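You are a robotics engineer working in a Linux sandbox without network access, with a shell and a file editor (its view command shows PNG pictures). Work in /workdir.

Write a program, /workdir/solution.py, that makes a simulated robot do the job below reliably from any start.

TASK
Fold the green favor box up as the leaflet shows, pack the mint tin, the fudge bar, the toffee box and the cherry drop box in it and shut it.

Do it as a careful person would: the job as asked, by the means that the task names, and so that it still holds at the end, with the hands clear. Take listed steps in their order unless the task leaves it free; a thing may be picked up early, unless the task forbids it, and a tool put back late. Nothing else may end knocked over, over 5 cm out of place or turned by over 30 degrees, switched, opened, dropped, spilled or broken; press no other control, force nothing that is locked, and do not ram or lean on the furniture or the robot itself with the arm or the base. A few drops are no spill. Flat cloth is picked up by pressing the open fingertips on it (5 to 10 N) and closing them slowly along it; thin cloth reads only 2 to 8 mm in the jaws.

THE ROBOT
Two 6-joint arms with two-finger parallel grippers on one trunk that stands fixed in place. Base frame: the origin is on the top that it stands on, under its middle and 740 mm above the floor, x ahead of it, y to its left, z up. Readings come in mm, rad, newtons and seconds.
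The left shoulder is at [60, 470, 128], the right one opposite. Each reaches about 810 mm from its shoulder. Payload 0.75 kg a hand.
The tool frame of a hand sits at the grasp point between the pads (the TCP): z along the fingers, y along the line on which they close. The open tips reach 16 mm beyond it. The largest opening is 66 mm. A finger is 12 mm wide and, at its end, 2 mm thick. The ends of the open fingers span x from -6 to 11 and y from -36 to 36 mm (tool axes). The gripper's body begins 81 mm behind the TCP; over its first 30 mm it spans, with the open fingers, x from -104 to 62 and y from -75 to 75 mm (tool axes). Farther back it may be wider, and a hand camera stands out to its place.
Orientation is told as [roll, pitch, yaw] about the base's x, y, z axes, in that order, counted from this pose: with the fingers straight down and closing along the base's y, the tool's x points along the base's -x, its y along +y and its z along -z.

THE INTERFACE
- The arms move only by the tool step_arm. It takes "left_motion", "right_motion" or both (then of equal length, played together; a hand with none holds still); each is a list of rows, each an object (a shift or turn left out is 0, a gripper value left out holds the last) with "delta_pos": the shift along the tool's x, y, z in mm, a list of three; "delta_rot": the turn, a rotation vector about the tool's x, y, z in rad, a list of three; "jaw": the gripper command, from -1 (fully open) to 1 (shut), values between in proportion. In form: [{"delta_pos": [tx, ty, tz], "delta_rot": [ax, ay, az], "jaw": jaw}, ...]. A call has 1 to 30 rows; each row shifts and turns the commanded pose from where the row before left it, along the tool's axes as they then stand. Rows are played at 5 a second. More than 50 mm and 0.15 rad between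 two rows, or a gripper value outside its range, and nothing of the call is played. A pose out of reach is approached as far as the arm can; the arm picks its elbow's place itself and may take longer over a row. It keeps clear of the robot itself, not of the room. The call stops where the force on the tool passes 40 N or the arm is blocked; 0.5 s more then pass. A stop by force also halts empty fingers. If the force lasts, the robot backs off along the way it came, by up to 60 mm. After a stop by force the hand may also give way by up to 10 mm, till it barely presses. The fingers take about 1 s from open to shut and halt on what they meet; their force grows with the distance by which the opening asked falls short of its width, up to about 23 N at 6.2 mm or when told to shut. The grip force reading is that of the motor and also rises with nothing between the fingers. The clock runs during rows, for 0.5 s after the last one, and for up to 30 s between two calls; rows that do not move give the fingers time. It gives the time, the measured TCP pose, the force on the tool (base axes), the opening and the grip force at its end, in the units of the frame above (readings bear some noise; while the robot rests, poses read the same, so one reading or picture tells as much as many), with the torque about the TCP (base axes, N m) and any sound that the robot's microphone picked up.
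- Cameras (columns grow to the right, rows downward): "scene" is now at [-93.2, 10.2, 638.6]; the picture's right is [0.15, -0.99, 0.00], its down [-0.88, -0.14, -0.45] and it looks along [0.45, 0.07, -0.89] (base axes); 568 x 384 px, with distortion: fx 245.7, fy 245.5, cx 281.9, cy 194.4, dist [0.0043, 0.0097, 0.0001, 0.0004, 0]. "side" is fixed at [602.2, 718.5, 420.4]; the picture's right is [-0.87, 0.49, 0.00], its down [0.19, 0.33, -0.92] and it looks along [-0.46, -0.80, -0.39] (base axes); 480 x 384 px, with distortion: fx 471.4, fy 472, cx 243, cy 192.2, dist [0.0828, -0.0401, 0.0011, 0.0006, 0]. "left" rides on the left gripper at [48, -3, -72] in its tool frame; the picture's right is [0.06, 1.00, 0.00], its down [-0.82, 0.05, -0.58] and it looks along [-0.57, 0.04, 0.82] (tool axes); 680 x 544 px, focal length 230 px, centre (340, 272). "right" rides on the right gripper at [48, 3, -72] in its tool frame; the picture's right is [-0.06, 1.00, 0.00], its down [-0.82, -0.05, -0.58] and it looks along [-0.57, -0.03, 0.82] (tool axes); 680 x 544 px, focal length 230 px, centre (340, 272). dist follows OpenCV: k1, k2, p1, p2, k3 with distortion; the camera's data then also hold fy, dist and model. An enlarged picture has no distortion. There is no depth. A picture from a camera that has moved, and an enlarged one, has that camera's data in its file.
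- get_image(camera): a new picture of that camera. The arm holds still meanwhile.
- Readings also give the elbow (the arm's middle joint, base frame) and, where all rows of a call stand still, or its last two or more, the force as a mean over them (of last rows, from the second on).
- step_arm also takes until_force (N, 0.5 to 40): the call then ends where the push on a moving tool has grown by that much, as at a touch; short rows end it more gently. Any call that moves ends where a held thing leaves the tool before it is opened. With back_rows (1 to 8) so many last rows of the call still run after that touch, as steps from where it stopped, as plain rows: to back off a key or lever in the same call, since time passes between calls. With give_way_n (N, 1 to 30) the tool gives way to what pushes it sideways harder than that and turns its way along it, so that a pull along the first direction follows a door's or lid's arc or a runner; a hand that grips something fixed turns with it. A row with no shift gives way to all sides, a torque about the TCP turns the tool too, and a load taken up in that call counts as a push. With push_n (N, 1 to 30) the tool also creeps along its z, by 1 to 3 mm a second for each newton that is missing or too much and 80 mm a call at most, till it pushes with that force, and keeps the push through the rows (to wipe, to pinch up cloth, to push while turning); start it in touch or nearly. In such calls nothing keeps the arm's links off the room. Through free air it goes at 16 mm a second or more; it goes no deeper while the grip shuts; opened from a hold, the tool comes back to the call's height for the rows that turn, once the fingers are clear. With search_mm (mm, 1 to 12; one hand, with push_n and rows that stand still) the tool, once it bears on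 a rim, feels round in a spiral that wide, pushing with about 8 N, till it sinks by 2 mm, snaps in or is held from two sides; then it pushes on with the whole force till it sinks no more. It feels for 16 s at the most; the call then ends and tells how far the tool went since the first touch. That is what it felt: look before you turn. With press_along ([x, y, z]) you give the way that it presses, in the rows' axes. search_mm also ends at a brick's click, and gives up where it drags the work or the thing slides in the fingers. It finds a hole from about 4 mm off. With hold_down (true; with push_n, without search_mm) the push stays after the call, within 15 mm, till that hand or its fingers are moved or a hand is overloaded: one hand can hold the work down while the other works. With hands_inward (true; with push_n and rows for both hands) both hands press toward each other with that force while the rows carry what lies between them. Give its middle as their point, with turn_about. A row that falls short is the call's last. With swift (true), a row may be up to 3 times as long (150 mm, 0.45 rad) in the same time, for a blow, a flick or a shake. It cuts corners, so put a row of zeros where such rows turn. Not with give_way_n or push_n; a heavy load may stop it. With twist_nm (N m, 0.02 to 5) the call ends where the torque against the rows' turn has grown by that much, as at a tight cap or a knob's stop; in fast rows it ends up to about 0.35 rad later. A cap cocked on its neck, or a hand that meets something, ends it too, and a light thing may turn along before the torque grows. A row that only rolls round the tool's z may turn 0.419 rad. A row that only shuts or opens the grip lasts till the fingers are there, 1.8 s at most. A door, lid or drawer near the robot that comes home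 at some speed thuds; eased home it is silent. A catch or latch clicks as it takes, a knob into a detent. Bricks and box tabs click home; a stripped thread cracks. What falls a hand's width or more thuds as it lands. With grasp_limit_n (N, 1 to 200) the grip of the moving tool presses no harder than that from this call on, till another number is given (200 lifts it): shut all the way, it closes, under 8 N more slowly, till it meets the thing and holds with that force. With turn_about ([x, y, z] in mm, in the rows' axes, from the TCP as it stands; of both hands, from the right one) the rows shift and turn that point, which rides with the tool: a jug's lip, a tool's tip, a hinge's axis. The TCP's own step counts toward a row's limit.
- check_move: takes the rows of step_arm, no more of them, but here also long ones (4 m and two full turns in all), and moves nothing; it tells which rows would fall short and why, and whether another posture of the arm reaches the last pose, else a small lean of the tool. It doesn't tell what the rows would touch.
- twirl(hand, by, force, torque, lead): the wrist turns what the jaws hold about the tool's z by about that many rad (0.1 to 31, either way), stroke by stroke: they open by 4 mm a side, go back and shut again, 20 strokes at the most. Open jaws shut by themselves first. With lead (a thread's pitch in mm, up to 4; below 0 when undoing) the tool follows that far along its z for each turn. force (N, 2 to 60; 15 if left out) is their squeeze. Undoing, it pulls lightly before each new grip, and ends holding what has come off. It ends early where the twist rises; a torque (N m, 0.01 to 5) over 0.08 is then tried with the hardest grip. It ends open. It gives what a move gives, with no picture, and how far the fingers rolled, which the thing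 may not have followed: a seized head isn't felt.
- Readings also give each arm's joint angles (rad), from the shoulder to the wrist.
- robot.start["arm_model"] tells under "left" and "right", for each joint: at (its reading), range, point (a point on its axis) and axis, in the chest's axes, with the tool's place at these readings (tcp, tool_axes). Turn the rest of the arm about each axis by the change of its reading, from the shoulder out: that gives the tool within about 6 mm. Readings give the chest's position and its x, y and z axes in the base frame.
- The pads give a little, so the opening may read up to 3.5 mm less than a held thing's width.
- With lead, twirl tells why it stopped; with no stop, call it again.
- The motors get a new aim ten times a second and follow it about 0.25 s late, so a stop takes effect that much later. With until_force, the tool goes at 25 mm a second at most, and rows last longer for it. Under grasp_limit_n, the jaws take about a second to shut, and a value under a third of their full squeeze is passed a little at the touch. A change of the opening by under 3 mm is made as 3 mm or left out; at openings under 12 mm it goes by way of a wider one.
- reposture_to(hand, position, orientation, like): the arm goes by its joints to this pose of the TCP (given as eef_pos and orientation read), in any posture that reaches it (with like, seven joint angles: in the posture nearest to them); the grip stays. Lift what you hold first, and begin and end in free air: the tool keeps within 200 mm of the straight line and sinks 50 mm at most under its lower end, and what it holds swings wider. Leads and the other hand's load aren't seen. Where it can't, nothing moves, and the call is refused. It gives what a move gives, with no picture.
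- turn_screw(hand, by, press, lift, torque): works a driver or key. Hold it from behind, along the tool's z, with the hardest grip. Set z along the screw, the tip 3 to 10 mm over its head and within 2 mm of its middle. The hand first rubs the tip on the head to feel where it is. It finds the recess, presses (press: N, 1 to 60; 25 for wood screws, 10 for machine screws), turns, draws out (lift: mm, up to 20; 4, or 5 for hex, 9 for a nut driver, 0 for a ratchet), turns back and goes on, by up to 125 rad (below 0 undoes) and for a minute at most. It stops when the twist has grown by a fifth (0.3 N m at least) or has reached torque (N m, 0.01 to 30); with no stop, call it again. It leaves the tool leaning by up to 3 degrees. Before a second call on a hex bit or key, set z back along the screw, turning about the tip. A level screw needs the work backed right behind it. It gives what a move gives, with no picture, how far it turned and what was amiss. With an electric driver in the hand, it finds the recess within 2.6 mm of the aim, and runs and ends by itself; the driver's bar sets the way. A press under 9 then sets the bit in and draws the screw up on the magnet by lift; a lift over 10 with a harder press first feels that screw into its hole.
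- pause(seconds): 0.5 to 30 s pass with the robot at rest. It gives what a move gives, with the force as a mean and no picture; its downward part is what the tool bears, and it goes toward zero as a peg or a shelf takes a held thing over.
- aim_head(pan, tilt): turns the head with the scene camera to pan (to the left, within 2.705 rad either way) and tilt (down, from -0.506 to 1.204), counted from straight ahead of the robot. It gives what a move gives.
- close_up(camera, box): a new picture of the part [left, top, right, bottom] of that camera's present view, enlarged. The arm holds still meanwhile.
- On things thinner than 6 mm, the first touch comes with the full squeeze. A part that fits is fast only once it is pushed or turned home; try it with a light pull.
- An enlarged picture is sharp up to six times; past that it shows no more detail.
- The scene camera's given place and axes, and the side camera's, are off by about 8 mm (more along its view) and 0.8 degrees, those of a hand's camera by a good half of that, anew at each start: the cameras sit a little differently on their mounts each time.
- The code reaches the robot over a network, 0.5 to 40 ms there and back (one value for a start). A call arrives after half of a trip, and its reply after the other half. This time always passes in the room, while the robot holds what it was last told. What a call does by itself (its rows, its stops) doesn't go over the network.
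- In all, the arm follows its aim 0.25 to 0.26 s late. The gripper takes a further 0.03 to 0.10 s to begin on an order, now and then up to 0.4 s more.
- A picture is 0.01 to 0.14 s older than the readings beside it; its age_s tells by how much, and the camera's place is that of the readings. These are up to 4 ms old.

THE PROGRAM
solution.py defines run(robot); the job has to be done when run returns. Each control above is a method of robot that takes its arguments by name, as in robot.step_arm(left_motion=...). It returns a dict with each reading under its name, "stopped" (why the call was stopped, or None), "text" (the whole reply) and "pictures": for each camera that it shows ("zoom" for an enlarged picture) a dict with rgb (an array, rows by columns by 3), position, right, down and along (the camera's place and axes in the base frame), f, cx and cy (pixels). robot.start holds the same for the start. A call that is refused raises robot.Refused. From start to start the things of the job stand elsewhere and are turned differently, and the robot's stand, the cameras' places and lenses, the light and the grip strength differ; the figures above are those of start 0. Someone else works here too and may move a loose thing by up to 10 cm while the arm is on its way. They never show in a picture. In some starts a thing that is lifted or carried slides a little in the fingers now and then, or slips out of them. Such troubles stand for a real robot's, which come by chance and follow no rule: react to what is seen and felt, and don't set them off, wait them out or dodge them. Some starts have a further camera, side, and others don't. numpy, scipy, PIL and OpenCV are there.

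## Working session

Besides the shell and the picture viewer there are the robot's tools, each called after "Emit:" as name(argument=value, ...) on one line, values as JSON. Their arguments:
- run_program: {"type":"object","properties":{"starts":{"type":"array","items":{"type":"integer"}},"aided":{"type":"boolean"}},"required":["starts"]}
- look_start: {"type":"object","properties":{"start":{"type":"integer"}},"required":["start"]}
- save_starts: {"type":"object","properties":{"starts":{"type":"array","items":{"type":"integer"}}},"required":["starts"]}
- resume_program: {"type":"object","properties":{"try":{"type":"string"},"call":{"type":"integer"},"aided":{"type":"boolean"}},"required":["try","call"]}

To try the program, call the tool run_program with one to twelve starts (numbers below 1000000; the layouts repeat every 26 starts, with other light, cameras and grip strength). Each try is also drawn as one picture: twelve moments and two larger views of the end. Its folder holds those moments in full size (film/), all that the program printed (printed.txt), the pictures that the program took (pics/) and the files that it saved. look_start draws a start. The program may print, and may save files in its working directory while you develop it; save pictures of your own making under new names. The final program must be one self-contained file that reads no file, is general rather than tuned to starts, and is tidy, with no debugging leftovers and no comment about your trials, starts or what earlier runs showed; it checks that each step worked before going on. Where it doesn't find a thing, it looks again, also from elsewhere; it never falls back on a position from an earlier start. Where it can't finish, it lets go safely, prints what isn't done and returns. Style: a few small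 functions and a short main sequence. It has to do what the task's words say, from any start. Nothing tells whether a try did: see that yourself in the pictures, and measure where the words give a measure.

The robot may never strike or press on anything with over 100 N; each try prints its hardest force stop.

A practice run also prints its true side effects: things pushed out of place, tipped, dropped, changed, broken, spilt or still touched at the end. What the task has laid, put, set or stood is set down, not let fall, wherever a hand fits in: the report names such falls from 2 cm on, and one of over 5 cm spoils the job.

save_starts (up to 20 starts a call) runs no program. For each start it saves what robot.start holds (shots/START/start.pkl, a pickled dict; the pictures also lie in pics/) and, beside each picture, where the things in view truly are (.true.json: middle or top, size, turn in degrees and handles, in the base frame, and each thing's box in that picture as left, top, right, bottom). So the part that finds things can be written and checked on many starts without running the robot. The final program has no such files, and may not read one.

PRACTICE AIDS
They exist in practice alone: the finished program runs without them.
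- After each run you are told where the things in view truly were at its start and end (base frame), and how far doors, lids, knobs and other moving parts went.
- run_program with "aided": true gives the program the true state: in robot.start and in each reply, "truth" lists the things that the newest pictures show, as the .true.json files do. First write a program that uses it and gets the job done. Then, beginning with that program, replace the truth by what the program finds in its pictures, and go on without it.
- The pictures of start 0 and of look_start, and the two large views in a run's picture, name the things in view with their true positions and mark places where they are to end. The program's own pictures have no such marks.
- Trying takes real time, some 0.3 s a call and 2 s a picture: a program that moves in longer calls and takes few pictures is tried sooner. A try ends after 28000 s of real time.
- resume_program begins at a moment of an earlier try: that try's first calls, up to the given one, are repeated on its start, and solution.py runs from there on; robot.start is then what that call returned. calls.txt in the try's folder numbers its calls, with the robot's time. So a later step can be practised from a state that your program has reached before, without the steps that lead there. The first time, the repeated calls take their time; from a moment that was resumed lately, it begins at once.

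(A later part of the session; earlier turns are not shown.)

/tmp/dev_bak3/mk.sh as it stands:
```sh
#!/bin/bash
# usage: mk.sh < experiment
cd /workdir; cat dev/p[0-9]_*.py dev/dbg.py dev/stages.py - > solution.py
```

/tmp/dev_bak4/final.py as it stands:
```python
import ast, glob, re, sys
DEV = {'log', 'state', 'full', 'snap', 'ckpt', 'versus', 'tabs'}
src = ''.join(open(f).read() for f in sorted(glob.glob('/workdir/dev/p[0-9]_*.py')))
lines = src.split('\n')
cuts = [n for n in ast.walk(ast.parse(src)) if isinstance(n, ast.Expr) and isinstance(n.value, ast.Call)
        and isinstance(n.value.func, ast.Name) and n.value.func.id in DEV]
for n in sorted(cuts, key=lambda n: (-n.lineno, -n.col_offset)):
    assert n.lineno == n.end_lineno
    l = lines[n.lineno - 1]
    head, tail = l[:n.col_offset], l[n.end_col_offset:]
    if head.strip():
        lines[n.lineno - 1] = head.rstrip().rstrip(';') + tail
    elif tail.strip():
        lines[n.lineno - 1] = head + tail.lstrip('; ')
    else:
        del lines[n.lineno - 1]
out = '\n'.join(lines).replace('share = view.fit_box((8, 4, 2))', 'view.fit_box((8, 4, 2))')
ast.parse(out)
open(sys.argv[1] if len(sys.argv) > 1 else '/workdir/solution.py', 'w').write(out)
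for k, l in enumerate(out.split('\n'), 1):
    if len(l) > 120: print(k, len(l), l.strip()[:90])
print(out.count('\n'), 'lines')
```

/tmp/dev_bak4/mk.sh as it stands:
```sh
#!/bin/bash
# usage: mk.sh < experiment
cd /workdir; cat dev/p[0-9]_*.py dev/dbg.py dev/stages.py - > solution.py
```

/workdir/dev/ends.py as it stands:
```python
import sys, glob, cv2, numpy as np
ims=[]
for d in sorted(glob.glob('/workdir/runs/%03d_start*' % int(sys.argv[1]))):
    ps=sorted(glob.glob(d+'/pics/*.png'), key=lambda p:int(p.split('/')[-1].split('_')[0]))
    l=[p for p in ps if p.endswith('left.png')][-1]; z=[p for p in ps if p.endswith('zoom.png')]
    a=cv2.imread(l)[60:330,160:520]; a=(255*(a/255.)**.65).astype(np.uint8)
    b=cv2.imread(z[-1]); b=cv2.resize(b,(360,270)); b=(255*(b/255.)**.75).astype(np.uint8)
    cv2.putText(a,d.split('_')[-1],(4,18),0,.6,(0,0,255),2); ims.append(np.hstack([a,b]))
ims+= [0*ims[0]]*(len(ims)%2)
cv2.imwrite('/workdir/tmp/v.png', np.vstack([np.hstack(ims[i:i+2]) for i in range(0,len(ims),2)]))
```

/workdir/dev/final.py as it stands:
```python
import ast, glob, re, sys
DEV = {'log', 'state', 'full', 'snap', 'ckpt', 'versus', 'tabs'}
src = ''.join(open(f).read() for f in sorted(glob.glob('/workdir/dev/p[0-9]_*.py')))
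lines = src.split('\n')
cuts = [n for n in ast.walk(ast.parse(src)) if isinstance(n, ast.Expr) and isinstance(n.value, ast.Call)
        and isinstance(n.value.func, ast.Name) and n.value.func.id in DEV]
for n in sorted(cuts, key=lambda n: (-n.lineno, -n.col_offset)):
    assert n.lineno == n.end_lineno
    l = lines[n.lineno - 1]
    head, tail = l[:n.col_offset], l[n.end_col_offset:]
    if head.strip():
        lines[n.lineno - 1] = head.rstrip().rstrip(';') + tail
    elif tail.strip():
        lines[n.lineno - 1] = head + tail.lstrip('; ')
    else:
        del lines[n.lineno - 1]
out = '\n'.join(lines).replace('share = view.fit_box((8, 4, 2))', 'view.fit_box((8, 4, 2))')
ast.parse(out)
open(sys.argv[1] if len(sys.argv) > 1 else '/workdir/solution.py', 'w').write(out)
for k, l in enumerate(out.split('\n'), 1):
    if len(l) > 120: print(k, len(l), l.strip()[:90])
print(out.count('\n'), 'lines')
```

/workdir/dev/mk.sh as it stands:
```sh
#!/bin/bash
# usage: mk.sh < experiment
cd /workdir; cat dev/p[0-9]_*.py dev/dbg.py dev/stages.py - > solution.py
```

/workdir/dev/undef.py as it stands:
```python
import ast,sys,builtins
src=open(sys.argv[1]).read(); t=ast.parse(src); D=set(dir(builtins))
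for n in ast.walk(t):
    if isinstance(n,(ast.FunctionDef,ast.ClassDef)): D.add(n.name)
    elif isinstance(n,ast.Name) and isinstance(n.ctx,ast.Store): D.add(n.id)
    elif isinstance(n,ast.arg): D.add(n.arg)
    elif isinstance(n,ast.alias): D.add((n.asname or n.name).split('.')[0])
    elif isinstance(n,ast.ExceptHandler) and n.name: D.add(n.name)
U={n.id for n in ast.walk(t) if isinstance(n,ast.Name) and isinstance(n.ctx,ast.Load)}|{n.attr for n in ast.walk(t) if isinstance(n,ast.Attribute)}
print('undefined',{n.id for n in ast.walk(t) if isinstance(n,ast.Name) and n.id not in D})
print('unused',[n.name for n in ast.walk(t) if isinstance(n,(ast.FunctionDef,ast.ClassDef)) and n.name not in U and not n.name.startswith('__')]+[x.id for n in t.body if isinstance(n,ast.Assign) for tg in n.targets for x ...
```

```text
truly, parts that move: green favor box left front ear turns from 90 (shut) to 0 (open) degrees: -0 at the start, -53.4 to 156.6 on the way, 89.5 at the end; green favor box right front ear turns from 90 (shut) to 0 (open) degrees: -0 at the start, -53.4 to 156.6 on the way, 89.5 at the end; green favor box front wall turns from 90 (shut) to 0 (open) degrees: 0 at the start, 0 to 153.3 on the way, 89.1 at the end; green favor box right inner wall turns from 90 (shut) to 0 (open) degrees: 0 at the start, 0 to 110 on the way, 89.8 at the end; green favor box right wall top turns from 90 (shut) to 0 (open) degrees: 0 at the start, 0 to 99.4 on the way, 89.5 at the end; green favor box right outer wall turns from 90 (shut) to 0 (open) degrees: -0 at the start, -0.1 to 90.5 on the way, 89.5 at the end; green favor box left outer wall turns from 90 (shut) to 0 (open) degrees: -0 at the start, -0 to 90.5 on the way, 89.5 at the end; green favor box left wall top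 turns from 90 (shut) to 0 (open) degrees: 0 at the start, 0 to 99 on the way, 88.8 at the end
The box is folded, packed and shut.

start 75: the program ran to its end; ended at 744 s after 466 calls; force stops 0; side effects: none; picture: runs/076_start75/film.png
truly, at the start (base frame, mm): green favor box middle [212.0, 28.0, 2.0], turned 61.0 degrees; mint tin middle [13.0, -240.0, 9.0], turned -44.0 degrees; green favor box inside top [209.0, 30.0, 3.0], turned 61.0 degrees; fudge bar middle [330.0, -248.0, 9.0], turned 132.0 degrees; toffee box middle [280.0, 373.0, 9.0], turned 145.0 degrees; cherry drop box middle [172.0, 253.0, 9.0], turned -110.0 degrees; green favor box front wall middle [283.0, -10.0, 2.0], turned to 0.0 degrees (shut 90.0, open 0.0); green favor box left front ear middle [227.0, -109.0, 2.0], turned to -0.0 degrees (shut 90.0, open 0.0); green favor box right front ear middle [336.0, 90.0, 2.0], turned to -0.0 degrees (shut 90.0, open 0.0); green favor box left outer wall middle [154.0, -77.0, 2.0], turned to -0.0 degrees (shut 90.0, open 0.0); green favor box right inner wall middle [298.0, 185.0, 2.0], turned to 0.0 degrees (shut 90.0, open 0.0); green favor box right wall top middle [284.0, 160.0, 2.0], turned to 0.0 degrees (shut 90.0, open 0.0); green favor box right outer wall middle [270.0, 133.0, 2.0], turned to -0.0 degrees (shut 90.0, open 0.0); green favor box left wall top middle [140.0, -103.0, 2.0], turned to 0.0 degrees (shut 90.0, open 0.0); green favor box right back ear middle [197.0, 166.0, 2.0], turned to 0.0 degrees (shut 90.0, open 0.0); green favor box left inner wall middle [126.0, -129.0, 2.0], turned to 0.0 degrees (shut 90.0, open 0.0)
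truly, at the end (base frame, mm): green favor box middle [234.0, 2.0, 2.0], turned -93.0 degrees; mint tin middle [263.0, -44.0, 12.0], turned -93.0 degrees; green favor box inside top [238.0, 2.0, 3.0], turned -93.0 degrees; fudge bar middle [271.0, 36.0, 12.0], turned 87.0 degrees; toffee box middle [228.0, 44.0, 12.0], turned 88.0 degrees; cherry drop box middle [221.0, -35.0, 12.0], turned -91.0 degrees; green favor box left wall top middle [238.0, 93.0, 55.0], turned to 88.3 degrees (shut 90.0, open 0.0); green favor box right wall top middle [229.0, -88.0, 55.0], turned to 87.0 degrees (shut 90.0, open 0.0); green favor box left outer wall middle [238.0, 96.0, 28.0], turned to 89.5 degrees (shut 90.0, open 0.0); green favor box left back ear middle [268.0, 91.0, 26.0], turned to 89.5 degrees (shut 90.0, open 0.0); green favor box right back ear middle [259.0, -89.0, 26.0], turned to 89.5 degrees (shut 90.0, open 0.0); green favor box left inner wall middle [238.0, 89.0, 29.0], turned to 90.9 degrees (shut 90.0, open 0.0); green favor box left lid wing middle [238.0, 85.0, 33.0], turned to 88.8 degrees (shut 90.0, open 0.0); green favor box right outer wall middle [229.0, -91.0, 28.0], turned to 89.5 degrees (shut 90.0, open 0.0); green favor box left front ear middle [207.0, 94.0, 27.0], turned to 89.5 degrees (shut 90.0, open 0.0); green favor box right inner wall middle [229.0, -84.0, 29.0], turned to 92.2 degrees (shut 90.0, open 0.0)
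truly, parts that move: green favor box front wall turns from 90 (shut) to 0 (open) degrees: 0 at the start, 0 to 146.7 on the way, 89.1 at the end; green favor box left front ear turns from 90 (shut) to 0 (open) degrees: -0 at the start, -27.9 to 153.5 on the way, 89.5 at the end; green favor box right front ear turns from 90 (shut) to 0 (open) degrees: -0 at the start, -27.9 to 154 on the way, 89.5 at the end; green favor box left outer wall turns from 90 (shut) to 0 (open) degrees: -0 at the start, -0 to 90.5 on the way, 89.5 at the end; green favor box right inner wall turns from 90 (shut) to 0 (open) degrees: 0 at the start, 0 to 108.5 on the way, 92.2 at the end; green favor box right wall top turns from 90 (shut) to 0 (open) degrees: 0 at the start, 0 to 98.5 on the way, 87 at the end; green favor box right outer wall turns from 90 (shut) to 0 (open) degrees: -0 at the start, -0 to 90.5 on the way, 89.5 at the end; green favor box left wall top turns from 90 (shut) to 0 (open) degrees: 0 at the start, 0 to 99.1 on the way, 88.3 at the end
The box is folded, packed and shut.

start 76: the program ran to its end; ended at 834 s after 560 calls; force stops 0; side effects: none; picture: runs/076_start76/film.png
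truly, at the start (base frame, mm): green favor box middle [223.0, -11.0, 2.0], turned 93.0 degrees; mint tin middle [26.0, -306.0, 9.0], turned 116.0 degrees; green favor box inside top [219.0, -11.0, 3.0], turned 93.0 degrees; fudge bar middle [167.0, -274.0, 9.0], turned -66.0 degrees; toffee box middle [62.0, 231.0, 9.0], turned -8.0 degrees; cherry drop box middle [72.0, 339.0, 9.0], turned 111.0 degrees; green favor box right front ear middle [296.0, 107.0, 2.0], turned to -0.0 degrees (shut 90.0, open 0.0); green favor box right inner wall middle [213.0, 168.0, 2.0], turned to 0.0 degrees (shut 90.0, open 0.0); green favor box right wall top middle [215.0, 139.0, 2.0], turned to 0.0 degrees (shut 90.0, open 0.0); green favor box left front ear middle [308.0, -120.0, 2.0], turned to -0.0 degrees (shut 90.0, open 0.0); green favor box right outer wall middle [216.0, 109.0, 2.0], turned to -0.0 degrees (shut 90.0, open 0.0); green favor box left inner wall middle [233.0, -190.0, 2.0], turned to 0.0 degrees (shut 90.0, open 0.0); green favor box left wall top middle [231.0, -161.0, 2.0], turned to 0.0 degrees (shut 90.0, open 0.0); green favor box left outer wall middle [230.0, -131.0, 2.0], turned to -0.0 degrees (shut 90.0, open 0.0); green favor box front wall middle [303.0, -7.0, 2.0], turned to 0.0 degrees (shut 90.0, open 0.0); green favor box left back ear middle [150.0, -129.0, 2.0], turned to 0.0 degrees (shut 90.0, open 0.0)
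truly, at the end (base frame, mm): green favor box middle [235.0, 6.0, 2.0], turned -92.0 degrees; mint tin middle [266.0, -42.0, 12.0], turned 88.0 degrees; green favor box inside top [239.0, 6.0, 3.0], turned -92.0 degrees; fudge bar middle [271.0, 39.0, 12.0], turned -92.0 degrees; toffee box middle [227.0, 48.0, 12.0], turned -92.0 degrees; cherry drop box middle [222.0, -32.0, 12.0], turned 89.0 degrees; green favor box left wall top middle [238.0, 96.0, 55.0], turned to 88.9 degrees (shut 90.0, open 0.0); green favor box right wall top middle [233.0, -84.0, 55.0], turned to 89.1 degrees (shut 90.0, open 0.0); green favor box left outer wall middle [238.0, 99.0, 28.0], turned to 89.5 degrees (shut 90.0, open 0.0); green favor box left back ear middle [268.0, 95.0, 26.0], turned to 89.5 degrees (shut 90.0, open 0.0); green favor box right back ear middle [262.0, -85.0, 26.0], turned to 89.5 degrees (shut 90.0, open 0.0); green favor box left inner wall middle [238.0, 92.0, 29.0], turned to 90.3 degrees (shut 90.0, open 0.0); green favor box left lid wing middle [237.0, 88.0, 34.0], turned to 88.7 degrees (shut 90.0, open 0.0); green favor box right outer wall middle [232.0, -88.0, 28.0], turned to 89.5 degrees (shut 90.0, open 0.0); green favor box left front ear middle [207.0, 97.0, 27.0], turned to 89.5 degrees (shut 90.0, open 0.0); green favor box right inner wall middle [233.0, -80.0, 29.0], turned to 90.1 degrees (shut 90.0, open 0.0)
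truly, parts that move: green favor box right front ear turns from 90 (shut) to 0 (open) degrees: -0 at the start, -39.3 to 153.6 on the way, 89.5 at the end; green favor box right inner wall turns from 90 (shut) to 0 (open) degrees: 0 at the start, 0 to 109.6 on the way, 90.1 at the end; green favor box right wall top turns from 90 (shut) to 0 (open) degrees: 0 at the start, 0 to 98.3 on the way, 89.1 at the end; green favor box left front ear turns from 90 (shut) to 0 (open) degrees: -0 at the start, -39.3 to 152.2 on the way, 89.5 at the end; green favor box right outer wall turns from 90 (shut) to 0 (open) degrees: -0 at the start, -0 to 90.5 on the way, 89.5 at the end; green favor box left inner wall turns from 90 (shut) to 0 (open) degrees: 0 at the start, 0 to 109.5 on the way, 90.3 at the end; green favor box left wall top turns from 90 (shut) to 0 (open) degrees: 0 at the start, 0 to 98.8 on the way, 88.9 at the end; green favor box left outer wall turns from 90 (shut) to 0 (open) degrees: -0 at the start, -0 to 90.5 on the way, 89.5 at the end
Trouble: the fudge bar is not where it was
Trouble: the mint tin had to be drawn clear first
Trouble: the cherry drop box had to be drawn clear first
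The box is folded, packed and shut.

start 77: the program ran to its end; ended at 760 s after 490 calls; force stops 0; side effects: none; picture: runs/076_start77/film.png
truly, at the start (base frame, mm): green favor box middle [241.0, -69.0, 2.0], turned 115.0 degrees; mint tin middle [166.0, -320.0, 9.0], turned -142.0 degrees; green favor box inside top [237.0, -71.0, 3.0], turned 115.0 degrees; fudge bar middle [268.0, -503.0, 9.0], turned -46.0 degrees; toffee box middle [283.0, 327.0, 9.0], turned 91.0 degrees; cherry drop box middle [113.0, 264.0, 9.0], turned 177.0 degrees; green favor box right front ear middle [264.0, 67.0, 2.0], turned to -0.0 degrees (shut 90.0, open 0.0); green favor box front wall middle [313.0, -35.0, 2.0], turned to 0.0 degrees (shut 90.0, open 0.0); green favor box right outer wall middle [189.0, 39.0, 2.0], turned to -0.0 degrees (shut 90.0, open 0.0); green favor box right wall top middle [177.0, 66.0, 2.0], turned to 0.0 degrees (shut 90.0, open 0.0); green favor box right inner wall middle [164.0, 93.0, 2.0], turned to 0.0 degrees (shut 90.0, open 0.0); green favor box left front ear middle [361.0, -138.0, 2.0], turned to -0.0 degrees (shut 90.0, open 0.0); green favor box left inner wall middle [317.0, -231.0, 2.0], turned to 0.0 degrees (shut 90.0, open 0.0); green favor box left wall top middle [305.0, -205.0, 2.0], turned to 0.0 degrees (shut 90.0, open 0.0); green favor box right back ear middle [121.0, -1.0, 2.0], turned to 0.0 degrees (shut 90.0, open 0.0); green favor box left outer wall middle [292.0, -178.0, 2.0], turned to -0.0 degrees (shut 90.0, open 0.0)
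truly, at the end (base frame, mm): green favor box middle [238.0, -2.0, 2.0], turned -92.0 degrees; mint tin middle [269.0, -45.0, 12.0], turned -92.0 degrees; green favor box inside top [242.0, -2.0, 3.0], turned -92.0 degrees; fudge bar middle [274.0, 35.0, 12.0], turned 88.0 degrees; toffee box middle [230.0, 40.0, 12.0], turned 87.0 degrees; cherry drop box middle [224.0, -41.0, 12.0], turned 88.0 degrees; green favor box left wall top middle [241.0, 88.0, 55.0], turned to 89.1 degrees (shut 90.0, open 0.0); green favor box right wall top middle [236.0, -92.0, 55.0], turned to 90.5 degrees (shut 90.0, open 0.0); green favor box right back ear middle [265.0, -93.0, 26.0], turned to 89.5 degrees (shut 90.0, open 0.0); green favor box left outer wall middle [241.0, 92.0, 28.0], turned to 89.5 degrees (shut 90.0, open 0.0); green favor box right outer wall middle [235.0, -95.0, 28.0], turned to 89.5 degrees (shut 90.0, open 0.0); green favor box left back ear middle [271.0, 87.0, 26.0], turned to 89.5 degrees (shut 90.0, open 0.0); green favor box left inner wall middle [241.0, 85.0, 29.0], turned to 90.1 degrees (shut 90.0, open 0.0); green favor box right inner wall middle [236.0, -88.0, 28.0], turned to 88.7 degrees (shut 90.0, open 0.0); green favor box left lid wing middle [241.0, 81.0, 33.0], turned to 88.8 degrees (shut 90.0, open 0.0); green favor box right lid wing middle [236.0, -84.0, 33.0], turned to 88.8 degrees (shut 90.0, open 0.0)
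truly, parts that move: green favor box right front ear turns from 90 (shut) to 0 (open) degrees: -0 at the start, -37.6 to 155.9 on the way, 89.5 at the end; green favor box front wall turns from 90 (shut) to 0 (open) degrees: 0 at the start, 0 to 149.1 on the way, 89.1 at the end; green favor box right outer wall turns from 90 (shut) to 0 (open) degrees: -0 at the start, -0 to 90.5 on the way, 89.5 at the end; green favor box right wall top turns from 90 (shut) to 0 (open) degrees: 0 at the start, 0 to 98.9 on the way, 90.5 at the end; green favor box right inner wall turns from 90 (shut) to 0 (open) degrees: 0 at the start, 0 to 109.4 on the way, 88.7 at the end; green favor box left front ear turns from 90 (shut) to 0 (open) degrees: -0 at the start, -37.6 to 158.1 on the way, 89.5 at the end; green favor box left inner wall turns from 90 (shut) to 0 (open) degrees: 0 at the start, 0 to 109 on the way, 90.1 at the end; green favor box left wall top turns from 90 (shut) to 0 (open) degrees: 0 at the start, 0 to 99 on the way, 89.1 at the end
Trouble: the cherry drop box is not where it was
The box is folded, packed and shut.

start 78: the program ran to its end; ended at 804 s after 536 calls; force stops 0; side effects: none; picture: runs/076_start78/film.png
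truly, at the start (base frame, mm): green favor box middle [226.0, 27.0, 2.0], turned 99.0 degrees; mint tin middle [181.0, -317.0, 9.0], turned -153.0 degrees; green favor box inside top [222.0, 26.0, 3.0], turned 99.0 degrees; fudge bar middle [175.0, -209.0, 9.0], turned -44.0 degrees; toffee box middle [221.0, 351.0, 9.0], turned 131.0 degrees; cherry drop box middle [89.0, 242.0, 9.0], turned -93.0 degrees; green favor box right front ear middle [286.0, 151.0, 2.0], turned to -0.0 degrees (shut 90.0, open 0.0); green favor box left front ear middle [322.0, -73.0, 2.0], turned to -0.0 degrees (shut 90.0, open 0.0); green favor box left inner wall middle [254.0, -150.0, 2.0], turned to 0.0 degrees (shut 90.0, open 0.0); green favor box left wall top middle [250.0, -121.0, 2.0], turned to 0.0 degrees (shut 90.0, open 0.0); green favor box left outer wall middle [245.0, -92.0, 2.0], turned to -0.0 degrees (shut 90.0, open 0.0); green favor box front wall middle [305.0, 40.0, 2.0], turned to 0.0 degrees (shut 90.0, open 0.0); green favor box right wall top middle [202.0, 175.0, 2.0], turned to 0.0 degrees (shut 90.0, open 0.0); green favor box right outer wall middle [207.0, 145.0, 2.0], turned to -0.0 degrees (shut 90.0, open 0.0); green favor box right inner wall middle [197.0, 204.0, 2.0], turned to 0.0 degrees (shut 90.0, open 0.0); green favor box left back ear middle [166.0, -98.0, 2.0], turned to 0.0 degrees (shut 90.0, open 0.0)
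truly, at the end (base frame, mm): green favor box middle [232.0, 0.0, 2.0], turned -90.0 degrees; mint tin middle [264.0, -45.0, 12.0], turned -90.0 degrees; green favor box inside top [236.0, 0.0, 3.0], turned -90.0 degrees; fudge bar middle [267.0, 39.0, 12.0], turned -90.0 degrees; toffee box middle [223.0, 43.0, 12.0], turned 90.0 degrees; cherry drop box middle [221.0, -39.0, 12.0], turned -90.0 degrees; green favor box left wall top middle [232.0, 90.0, 54.0], turned to 91.1 degrees (shut 90.0, open 0.0); green favor box right wall top middle [232.0, -90.0, 55.0], turned to 89.6 degrees (shut 90.0, open 0.0); green favor box left back ear middle [262.0, 90.0, 26.0], turned to 89.5 degrees (shut 90.0, open 0.0); green favor box left outer wall middle [232.0, 94.0, 28.0], turned to 89.5 degrees (shut 90.0, open 0.0); green favor box right back ear middle [262.0, -90.0, 26.0], turned to 89.5 degrees (shut 90.0, open 0.0); green favor box right outer wall middle [232.0, -93.0, 28.0], turned to 89.5 degrees (shut 90.0, open 0.0); green favor box left inner wall middle [232.0, 86.0, 28.0], turned to 88.1 degrees (shut 90.0, open 0.0); green favor box left lid wing middle [232.0, 82.0, 34.0], turned to 88.7 degrees (shut 90.0, open 0.0); green favor box right inner wall middle [232.0, -86.0, 29.0], turned to 89.7 degrees (shut 90.0, open 0.0); green favor box right lid wing middle [232.0, -82.0, 34.0], turned to 88.7 degrees (shut 90.0, open 0.0)
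truly, parts that move: green favor box right front ear turns from 90 (shut) to 0 (open) degrees: -0 at the start, -13 to 154.9 on the way, 89.5 at the end; green favor box left front ear turns from 90 (shut) to 0 (open) degrees: -0 at the start, -13 to 151.7 on the way, 89.5 at the end; green favor box left inner wall turns from 90 (shut) to 0 (open) degrees: 0 at the start, 0 to 109.3 on the way, 88.1 at the end; green favor box left wall top turns from 90 (shut) to 0 (open) degrees: 0 at the start, 0 to 99.2 on the way, 91.1 at the end; green favor box left outer wall turns from 90 (shut) to 0 (open) degrees: -0 at the start, -0 to 90.5 on the way, 89.5 at the end; green favor box front wall turns from 90 (shut) to 0 (open) degrees: 0 at the start, 0 to 140.9 on the way, 89 at the end; green favor box right wall top turns from 90 (shut) to 0 (open) degrees: 0 at the start, 0 to 98.5 on the way, 89.6 at the end; green favor box right outer wall turns from 90 (shut) to 0 (open) degrees: -0 at the start, -0 to 90.5 on the way, 89.5 at the end
The box is folded, packed and shut.
```

```bash
cd /workdir; python3 - <<'E'
import glob, cv2, numpy as np
r = '076_start68'
ps = sorted(glob.glob(f'runs/{r}/pics/*.png'), key=lambda p: int(p.split('/')[-1].split('_')[0]))
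print(' '.join(p.split('/')[-1][:5] for p in ps[18:]))
E
awk '$1>=330 && $1<=400 {printf "%s:%s:%s ", $1, $2, substr($4,1,5)}' runs/076_start68/calls.txt
```

```text
025_z 026_s 028_z 029_z 034_l 036_l 049_l 067_r 069_r 079_r 094_z 095_z 102_z 104_z 107_z 114_z 120_z 132_z 143_z 181_z 187_z 212_z 232_z 233_z 298_z 315_z 316_z 320_r 322_r 332_r 348_z 349_z 350_z 351_z 355_r 389_z 390_z 391_z 392_z 394_l 395_r 397_l 398_r 409_z 410_z 411_z 412_z 415_l 416_r 418_l 419_r 430_z 431_z 432_z 433_z 435_l 436_r 438_l 439_r 451_z 452_z 453_z 454_z 456_l 457_r 459_l 460_r 471_z 472_z 473_z 474_z 476_l 477_r 479_l 480_r 492_z 493_z 494_z 495_z 497_l 498_r 500_l 501_r 512_z 513_z
330:504.2:step_ 331:504.9:step_ 332:505.6:step_ 333:506.3:step_ 334:507.1:step_ 335:507.8:step_ 336:508.5:step_ 337:509.2:step_ 338:509.9:step_ 339:510.9:step_ 340:511.8:step_ 341:512.7:step_ 342:513.6:step_ 343:514.5:step_ 344:515.7:step_ 345:517.2:step_ 346:518.0:step_ 347:518.0:close 348:518.3:close 349:518.4:close 350:518.4:close 351:519.7:step_ 352:519.8:get_i 353:519.8:get_i 354:524.4:step_ 355:524.4:get_i 356:524.4:get_i 357:524.8:check 358:524.9:check 359:524.9:check 360:525.0:check 361:525.0:check 362:525.7:step_ 363:526.9:step_ 364:527.6:step_ 365:528.8:step_ 366:533.2:step_ 367:533.2:close 368:533.5:close 369:533.6:close 370:533.6:close 371:534.9:step_ 372:534.9:get_i 373:535.0:get_i 374:539.6:step_ 375:539.6:get_i 376:539.6:get_i 377:540.0:check 378:540.1:check 379:540.1:check 380:540.2:check 381:540.2:check 382:540.9:step_ 383:542.0:step_ 384:542.8:step_ 385:543.9:step_ 386:548.3:step_ 387:548.3:close 388:548.6:close 389:548.7:close 390:548.8:close 391:550.1:step_ 392:550.1:get_i 393:550.1:get_i 394:554.8:step_ 395:554.8:get_i 396:554.9:get_i 397:555.2:check 398:555.3:check 399:555.3:check 400:555.4:check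 
```

View /workdir/runs/076_start68/film.png

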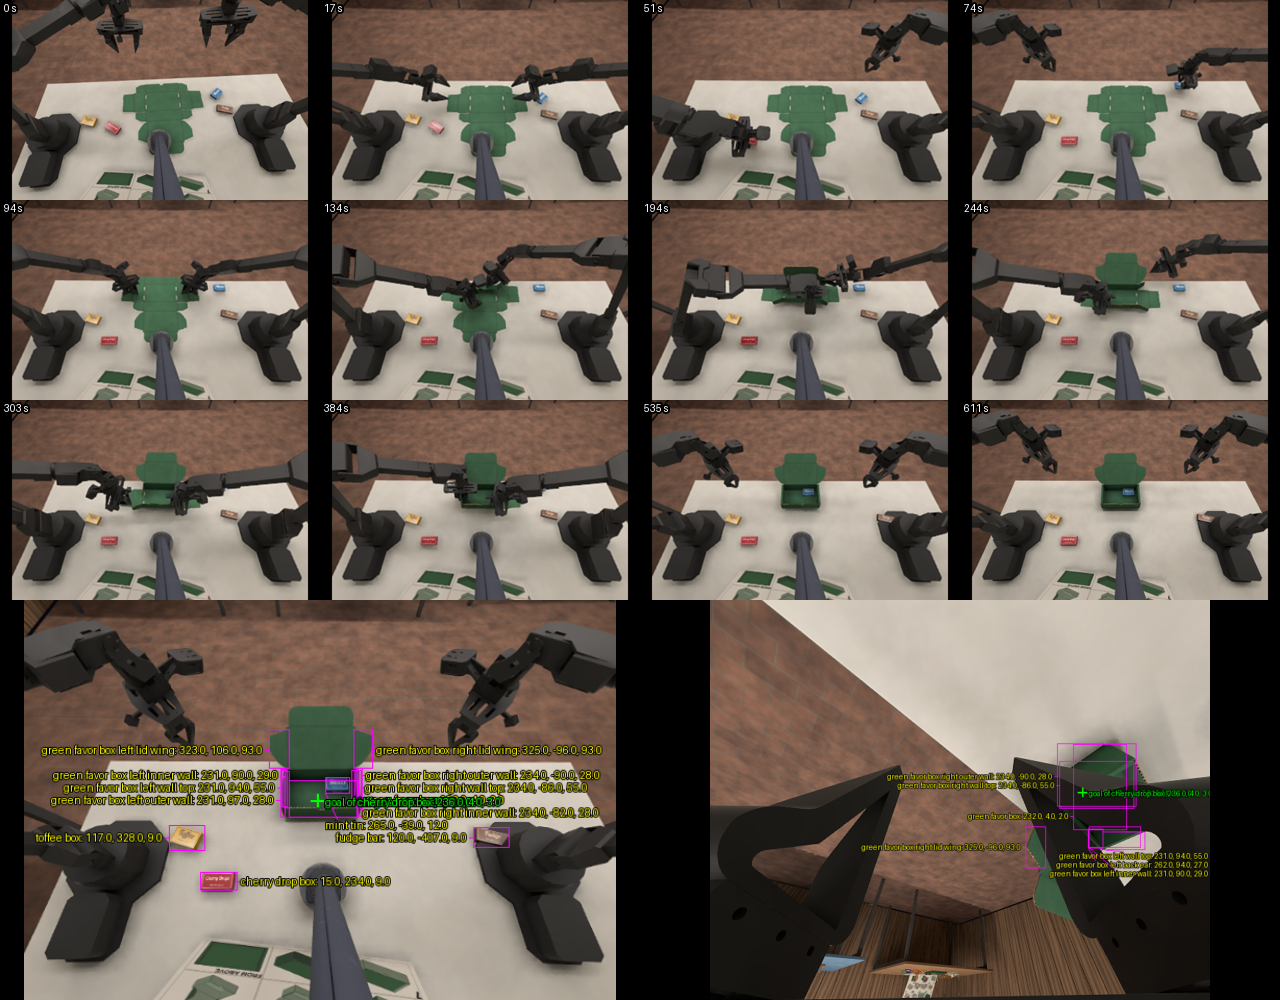

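```bash
cd /workdir; python3 - <<'E'
import glob, cv2, numpy as np
r = '076_start68'
ims = [cv2.resize(cv2.imread(glob.glob(f'runs/{r}/pics/{n}_*.png')[0]), (400, 320)) for n in (351, 355, 392, 395)]
cv2.imwrite('tmp/v.png', np.hstack(ims))
E
awk '$1>=305 && $1<=348 {printf "%s:%s:%s ", $1, $2, substr($4,1,5)}' runs/076_start68/calls.txt; echo 'def experiment(robot): go(fresh(robot), "cal", "fudge")' | dev/mk.sh; grep -n "def slide" -A16 dev/p6_pack.py | cut -c1-170
```

```text
305:485.5:step_ 306:488.3:step_ 307:488.3:close 308:488.6:close 309:488.7:close 310:488.7:close 311:489.0:check 312:491.0:step_ 313:491.7:step_ 314:491.8:get_i 315:493.2:step_ 316:494.1:step_ 317:494.8:step_ 318:495.6:step_ 319:496.3:step_ 320:497.0:step_ 321:497.7:step_ 322:498.4:step_ 323:499.1:step_ 324:499.9:step_ 325:500.6:step_ 326:501.3:step_ 327:502.0:step_ 328:502.7:step_ 329:503.5:step_ 330:504.2:step_ 331:504.9:step_ 332:505.6:step_ 333:506.3:step_ 334:507.1:step_ 335:507.8:step_ 336:508.5:step_ 337:509.2:step_ 338:509.9:step_ 339:510.9:step_ 340:511.8:step_ 341:512.7:step_ 342:513.6:step_ 343:514.5:step_ 344:515.7:step_ 345:517.2:step_ 346:518.0:step_ 347:518.0:close 348:518.3:close 97:def slide(rig, arm, touch, *way):
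98-    """Slides a sweet along under the fingertips, lowering them in small steps whenever it does not bear them."""
99-    rig.grip({arm: 16})
100-    rig.move({arm: [raised(touch, 34), raised(touch, 26)]}, speed=60)
101-    borne = rig.upthrust(arm) + 6
102-    for a, b in zip((touch, *way), way):
103-        for share in np.linspace(0, 1, 2 + int(np.linalg.norm((b - a)[:3, 3]) / 15))[1:]:
104-            while rig.upthrust(arm) < borne and arm.goal[2, 3] > touch[2, 3] - 6:
105-                rig.move({arm: [raised(arm.goal, -1.5)]})
106-            state(rig, 'pressed')
107-            rig.move({arm: [raised(between(a, b, share), arm.goal[2, 3] - touch[2, 3])]}, speed=45)
108-    state(rig, 'drawn')
109-    lift_off(rig, arm, height=70)
110-
111-
112-def draw_out(rig, arm, name):
113-    """Slides a sweet to a free spot, away from the arm's base or whatever else leaves the hand no room."""
```

View /workdir/tmp/v.png

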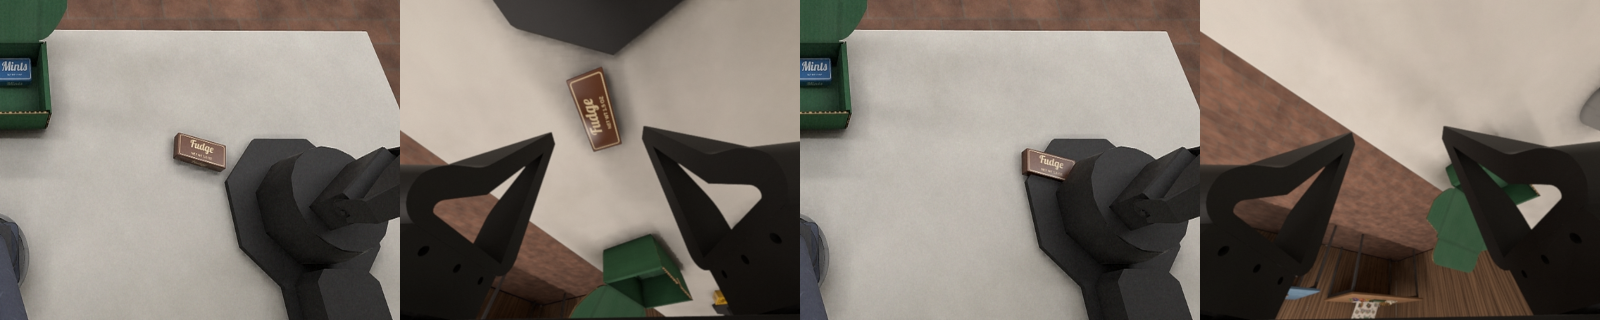

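Emit:
run_program(starts=[68], aided=true)

```text
start 68: the program ran to its end; ended at 610 s after 398 calls; force stops 0; side effects: none; picture: runs/077_start68/film.png
truly, at the start (base frame, mm): green favor box middle [208.0, -30.0, 2.0], turned 90.0 degrees; mint tin middle [233.0, -315.0, 9.0], turned -48.0 degrees; green favor box inside top [204.0, -30.0, 3.0], turned 90.0 degrees; fudge bar middle [142.0, -334.0, 9.0], turned -105.0 degrees; toffee box middle [117.0, 328.0, 9.0], turned -106.0 degrees; cherry drop box middle [78.0, 213.0, 9.0], turned -122.0 degrees; green favor box right front ear middle [287.0, 84.0, 2.0], turned to -0.0 degrees (shut 90.0, open 0.0); green favor box right wall top middle [207.0, 120.0, 2.0], turned to 0.0 degrees (shut 90.0, open 0.0); green favor box right outer wall middle [208.0, 90.0, 2.0], turned to -0.0 degrees (shut 90.0, open 0.0); green favor box right inner wall middle [207.0, 149.0, 2.0], turned to 0.0 degrees (shut 90.0, open 0.0); green favor box front wall middle [289.0, -29.0, 2.0], turned to 0.0 degrees (shut 90.0, open 0.0); green favor box left front ear middle [288.0, -143.0, 2.0], turned to -0.0 degrees (shut 90.0, open 0.0); green favor box left inner wall middle [210.0, -209.0, 2.0], turned to 0.0 degrees (shut 90.0, open 0.0); green favor box left wall top middle [209.0, -180.0, 2.0], turned to 0.0 degrees (shut 90.0, open 0.0); green favor box left outer wall middle [209.0, -150.0, 2.0], turned to -0.0 degrees (shut 90.0, open 0.0); green favor box right back ear middle [128.0, 83.0, 2.0], turned to 0.0 degrees (shut 90.0, open 0.0)
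truly, at the end (base frame, mm): green favor box middle [233.0, 5.0, 2.0], turned -90.0 degrees; mint tin middle [266.0, -39.0, 12.0], turned -90.0 degrees; green favor box inside top [237.0, 5.0, 3.0], turned -90.0 degrees; fudge bar middle [269.0, 41.0, 12.0], turned -89.0 degrees; toffee box middle [117.0, 328.0, 9.0], turned -106.0 degrees; cherry drop box middle [25.0, 264.0, 9.0], turned -87.0 degrees; green favor box right lid wing middle [326.0, -96.0, 93.0], turned to -1.1 degrees (shut 90.0, open 0.0); green favor box left lid wing middle [324.0, 106.0, 93.0], turned to 0.1 degrees (shut 90.0, open 0.0); green favor box right wall top middle [234.0, -86.0, 55.0], turned to 88.9 degrees (shut 90.0, open 0.0); green favor box left wall top middle [233.0, 95.0, 55.0], turned to 87.9 degrees (shut 90.0, open 0.0); green favor box right back ear middle [265.0, -85.0, 27.0], turned to 89.5 degrees (shut 90.0, open 0.0); green favor box right outer wall middle [234.0, -89.0, 28.0], turned to 89.5 degrees (shut 90.0, open 0.0); green favor box left back ear middle [264.0, 95.0, 27.0], turned to 89.5 degrees (shut 90.0, open 0.0); green favor box left outer wall middle [233.0, 98.0, 28.0], turned to 89.5 degrees (shut 90.0, open 0.0); green favor box right inner wall middle [234.0, -82.0, 29.0], turned to 90.4 degrees (shut 90.0, open 0.0); green favor box left inner wall middle [233.0, 91.0, 29.0], turned to 91.3 degrees (shut 90.0, open 0.0)
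truly, parts that move: green favor box right front ear turns from 90 (shut) to 0 (open) degrees: -0 at the start, -73 to 157.2 on the way, 89.5 at the end; green favor box right wall top turns from 90 (shut) to 0 (open) degrees: 0 at the start, 0 to 98.6 on the way, 88.9 at the end; green favor box right outer wall turns from 90 (shut) to 0 (open) degrees: -0 at the start, -0 to 90.5 on the way, 89.5 at the end; green favor box right inner wall turns from 90 (shut) to 0 (open) degrees: 0 at the start, 0 to 109.7 on the way, 90.4 at the end; green favor box front wall turns from 90 (shut) to 0 (open) degrees: 0 at the start, 0 to 159.2 on the way, 89.5 at the end; green favor box left front ear turns from 90 (shut) to 0 (open) degrees: -0 at the start, -73 to 155.4 on the way, 89.5 at the end; green favor box left inner wall turns from 90 (shut) to 0 (open) degrees: 0 at the start, 0 to 109 on the way, 91.3 at the end; green favor box left wall top turns from 90 (shut) to 0 (open) degrees: 0 at the start, 0 to 98.7 on the way, 87.9 at the end
Trouble: the cherry drop box is not where it was
Trouble: the fudge bar had to be drawn clear first
```

```bash
cd /workdir && python3 dev/final.py && python3 dev/undef.py solution.py && cmp solution.py /tmp/final_v4.py && echo SAME; wc -l solution.py; python3 dev/ends.py 076
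```

```text
1639 lines
undefined set()
unused ['run']
SAME
1639 solution.py
```

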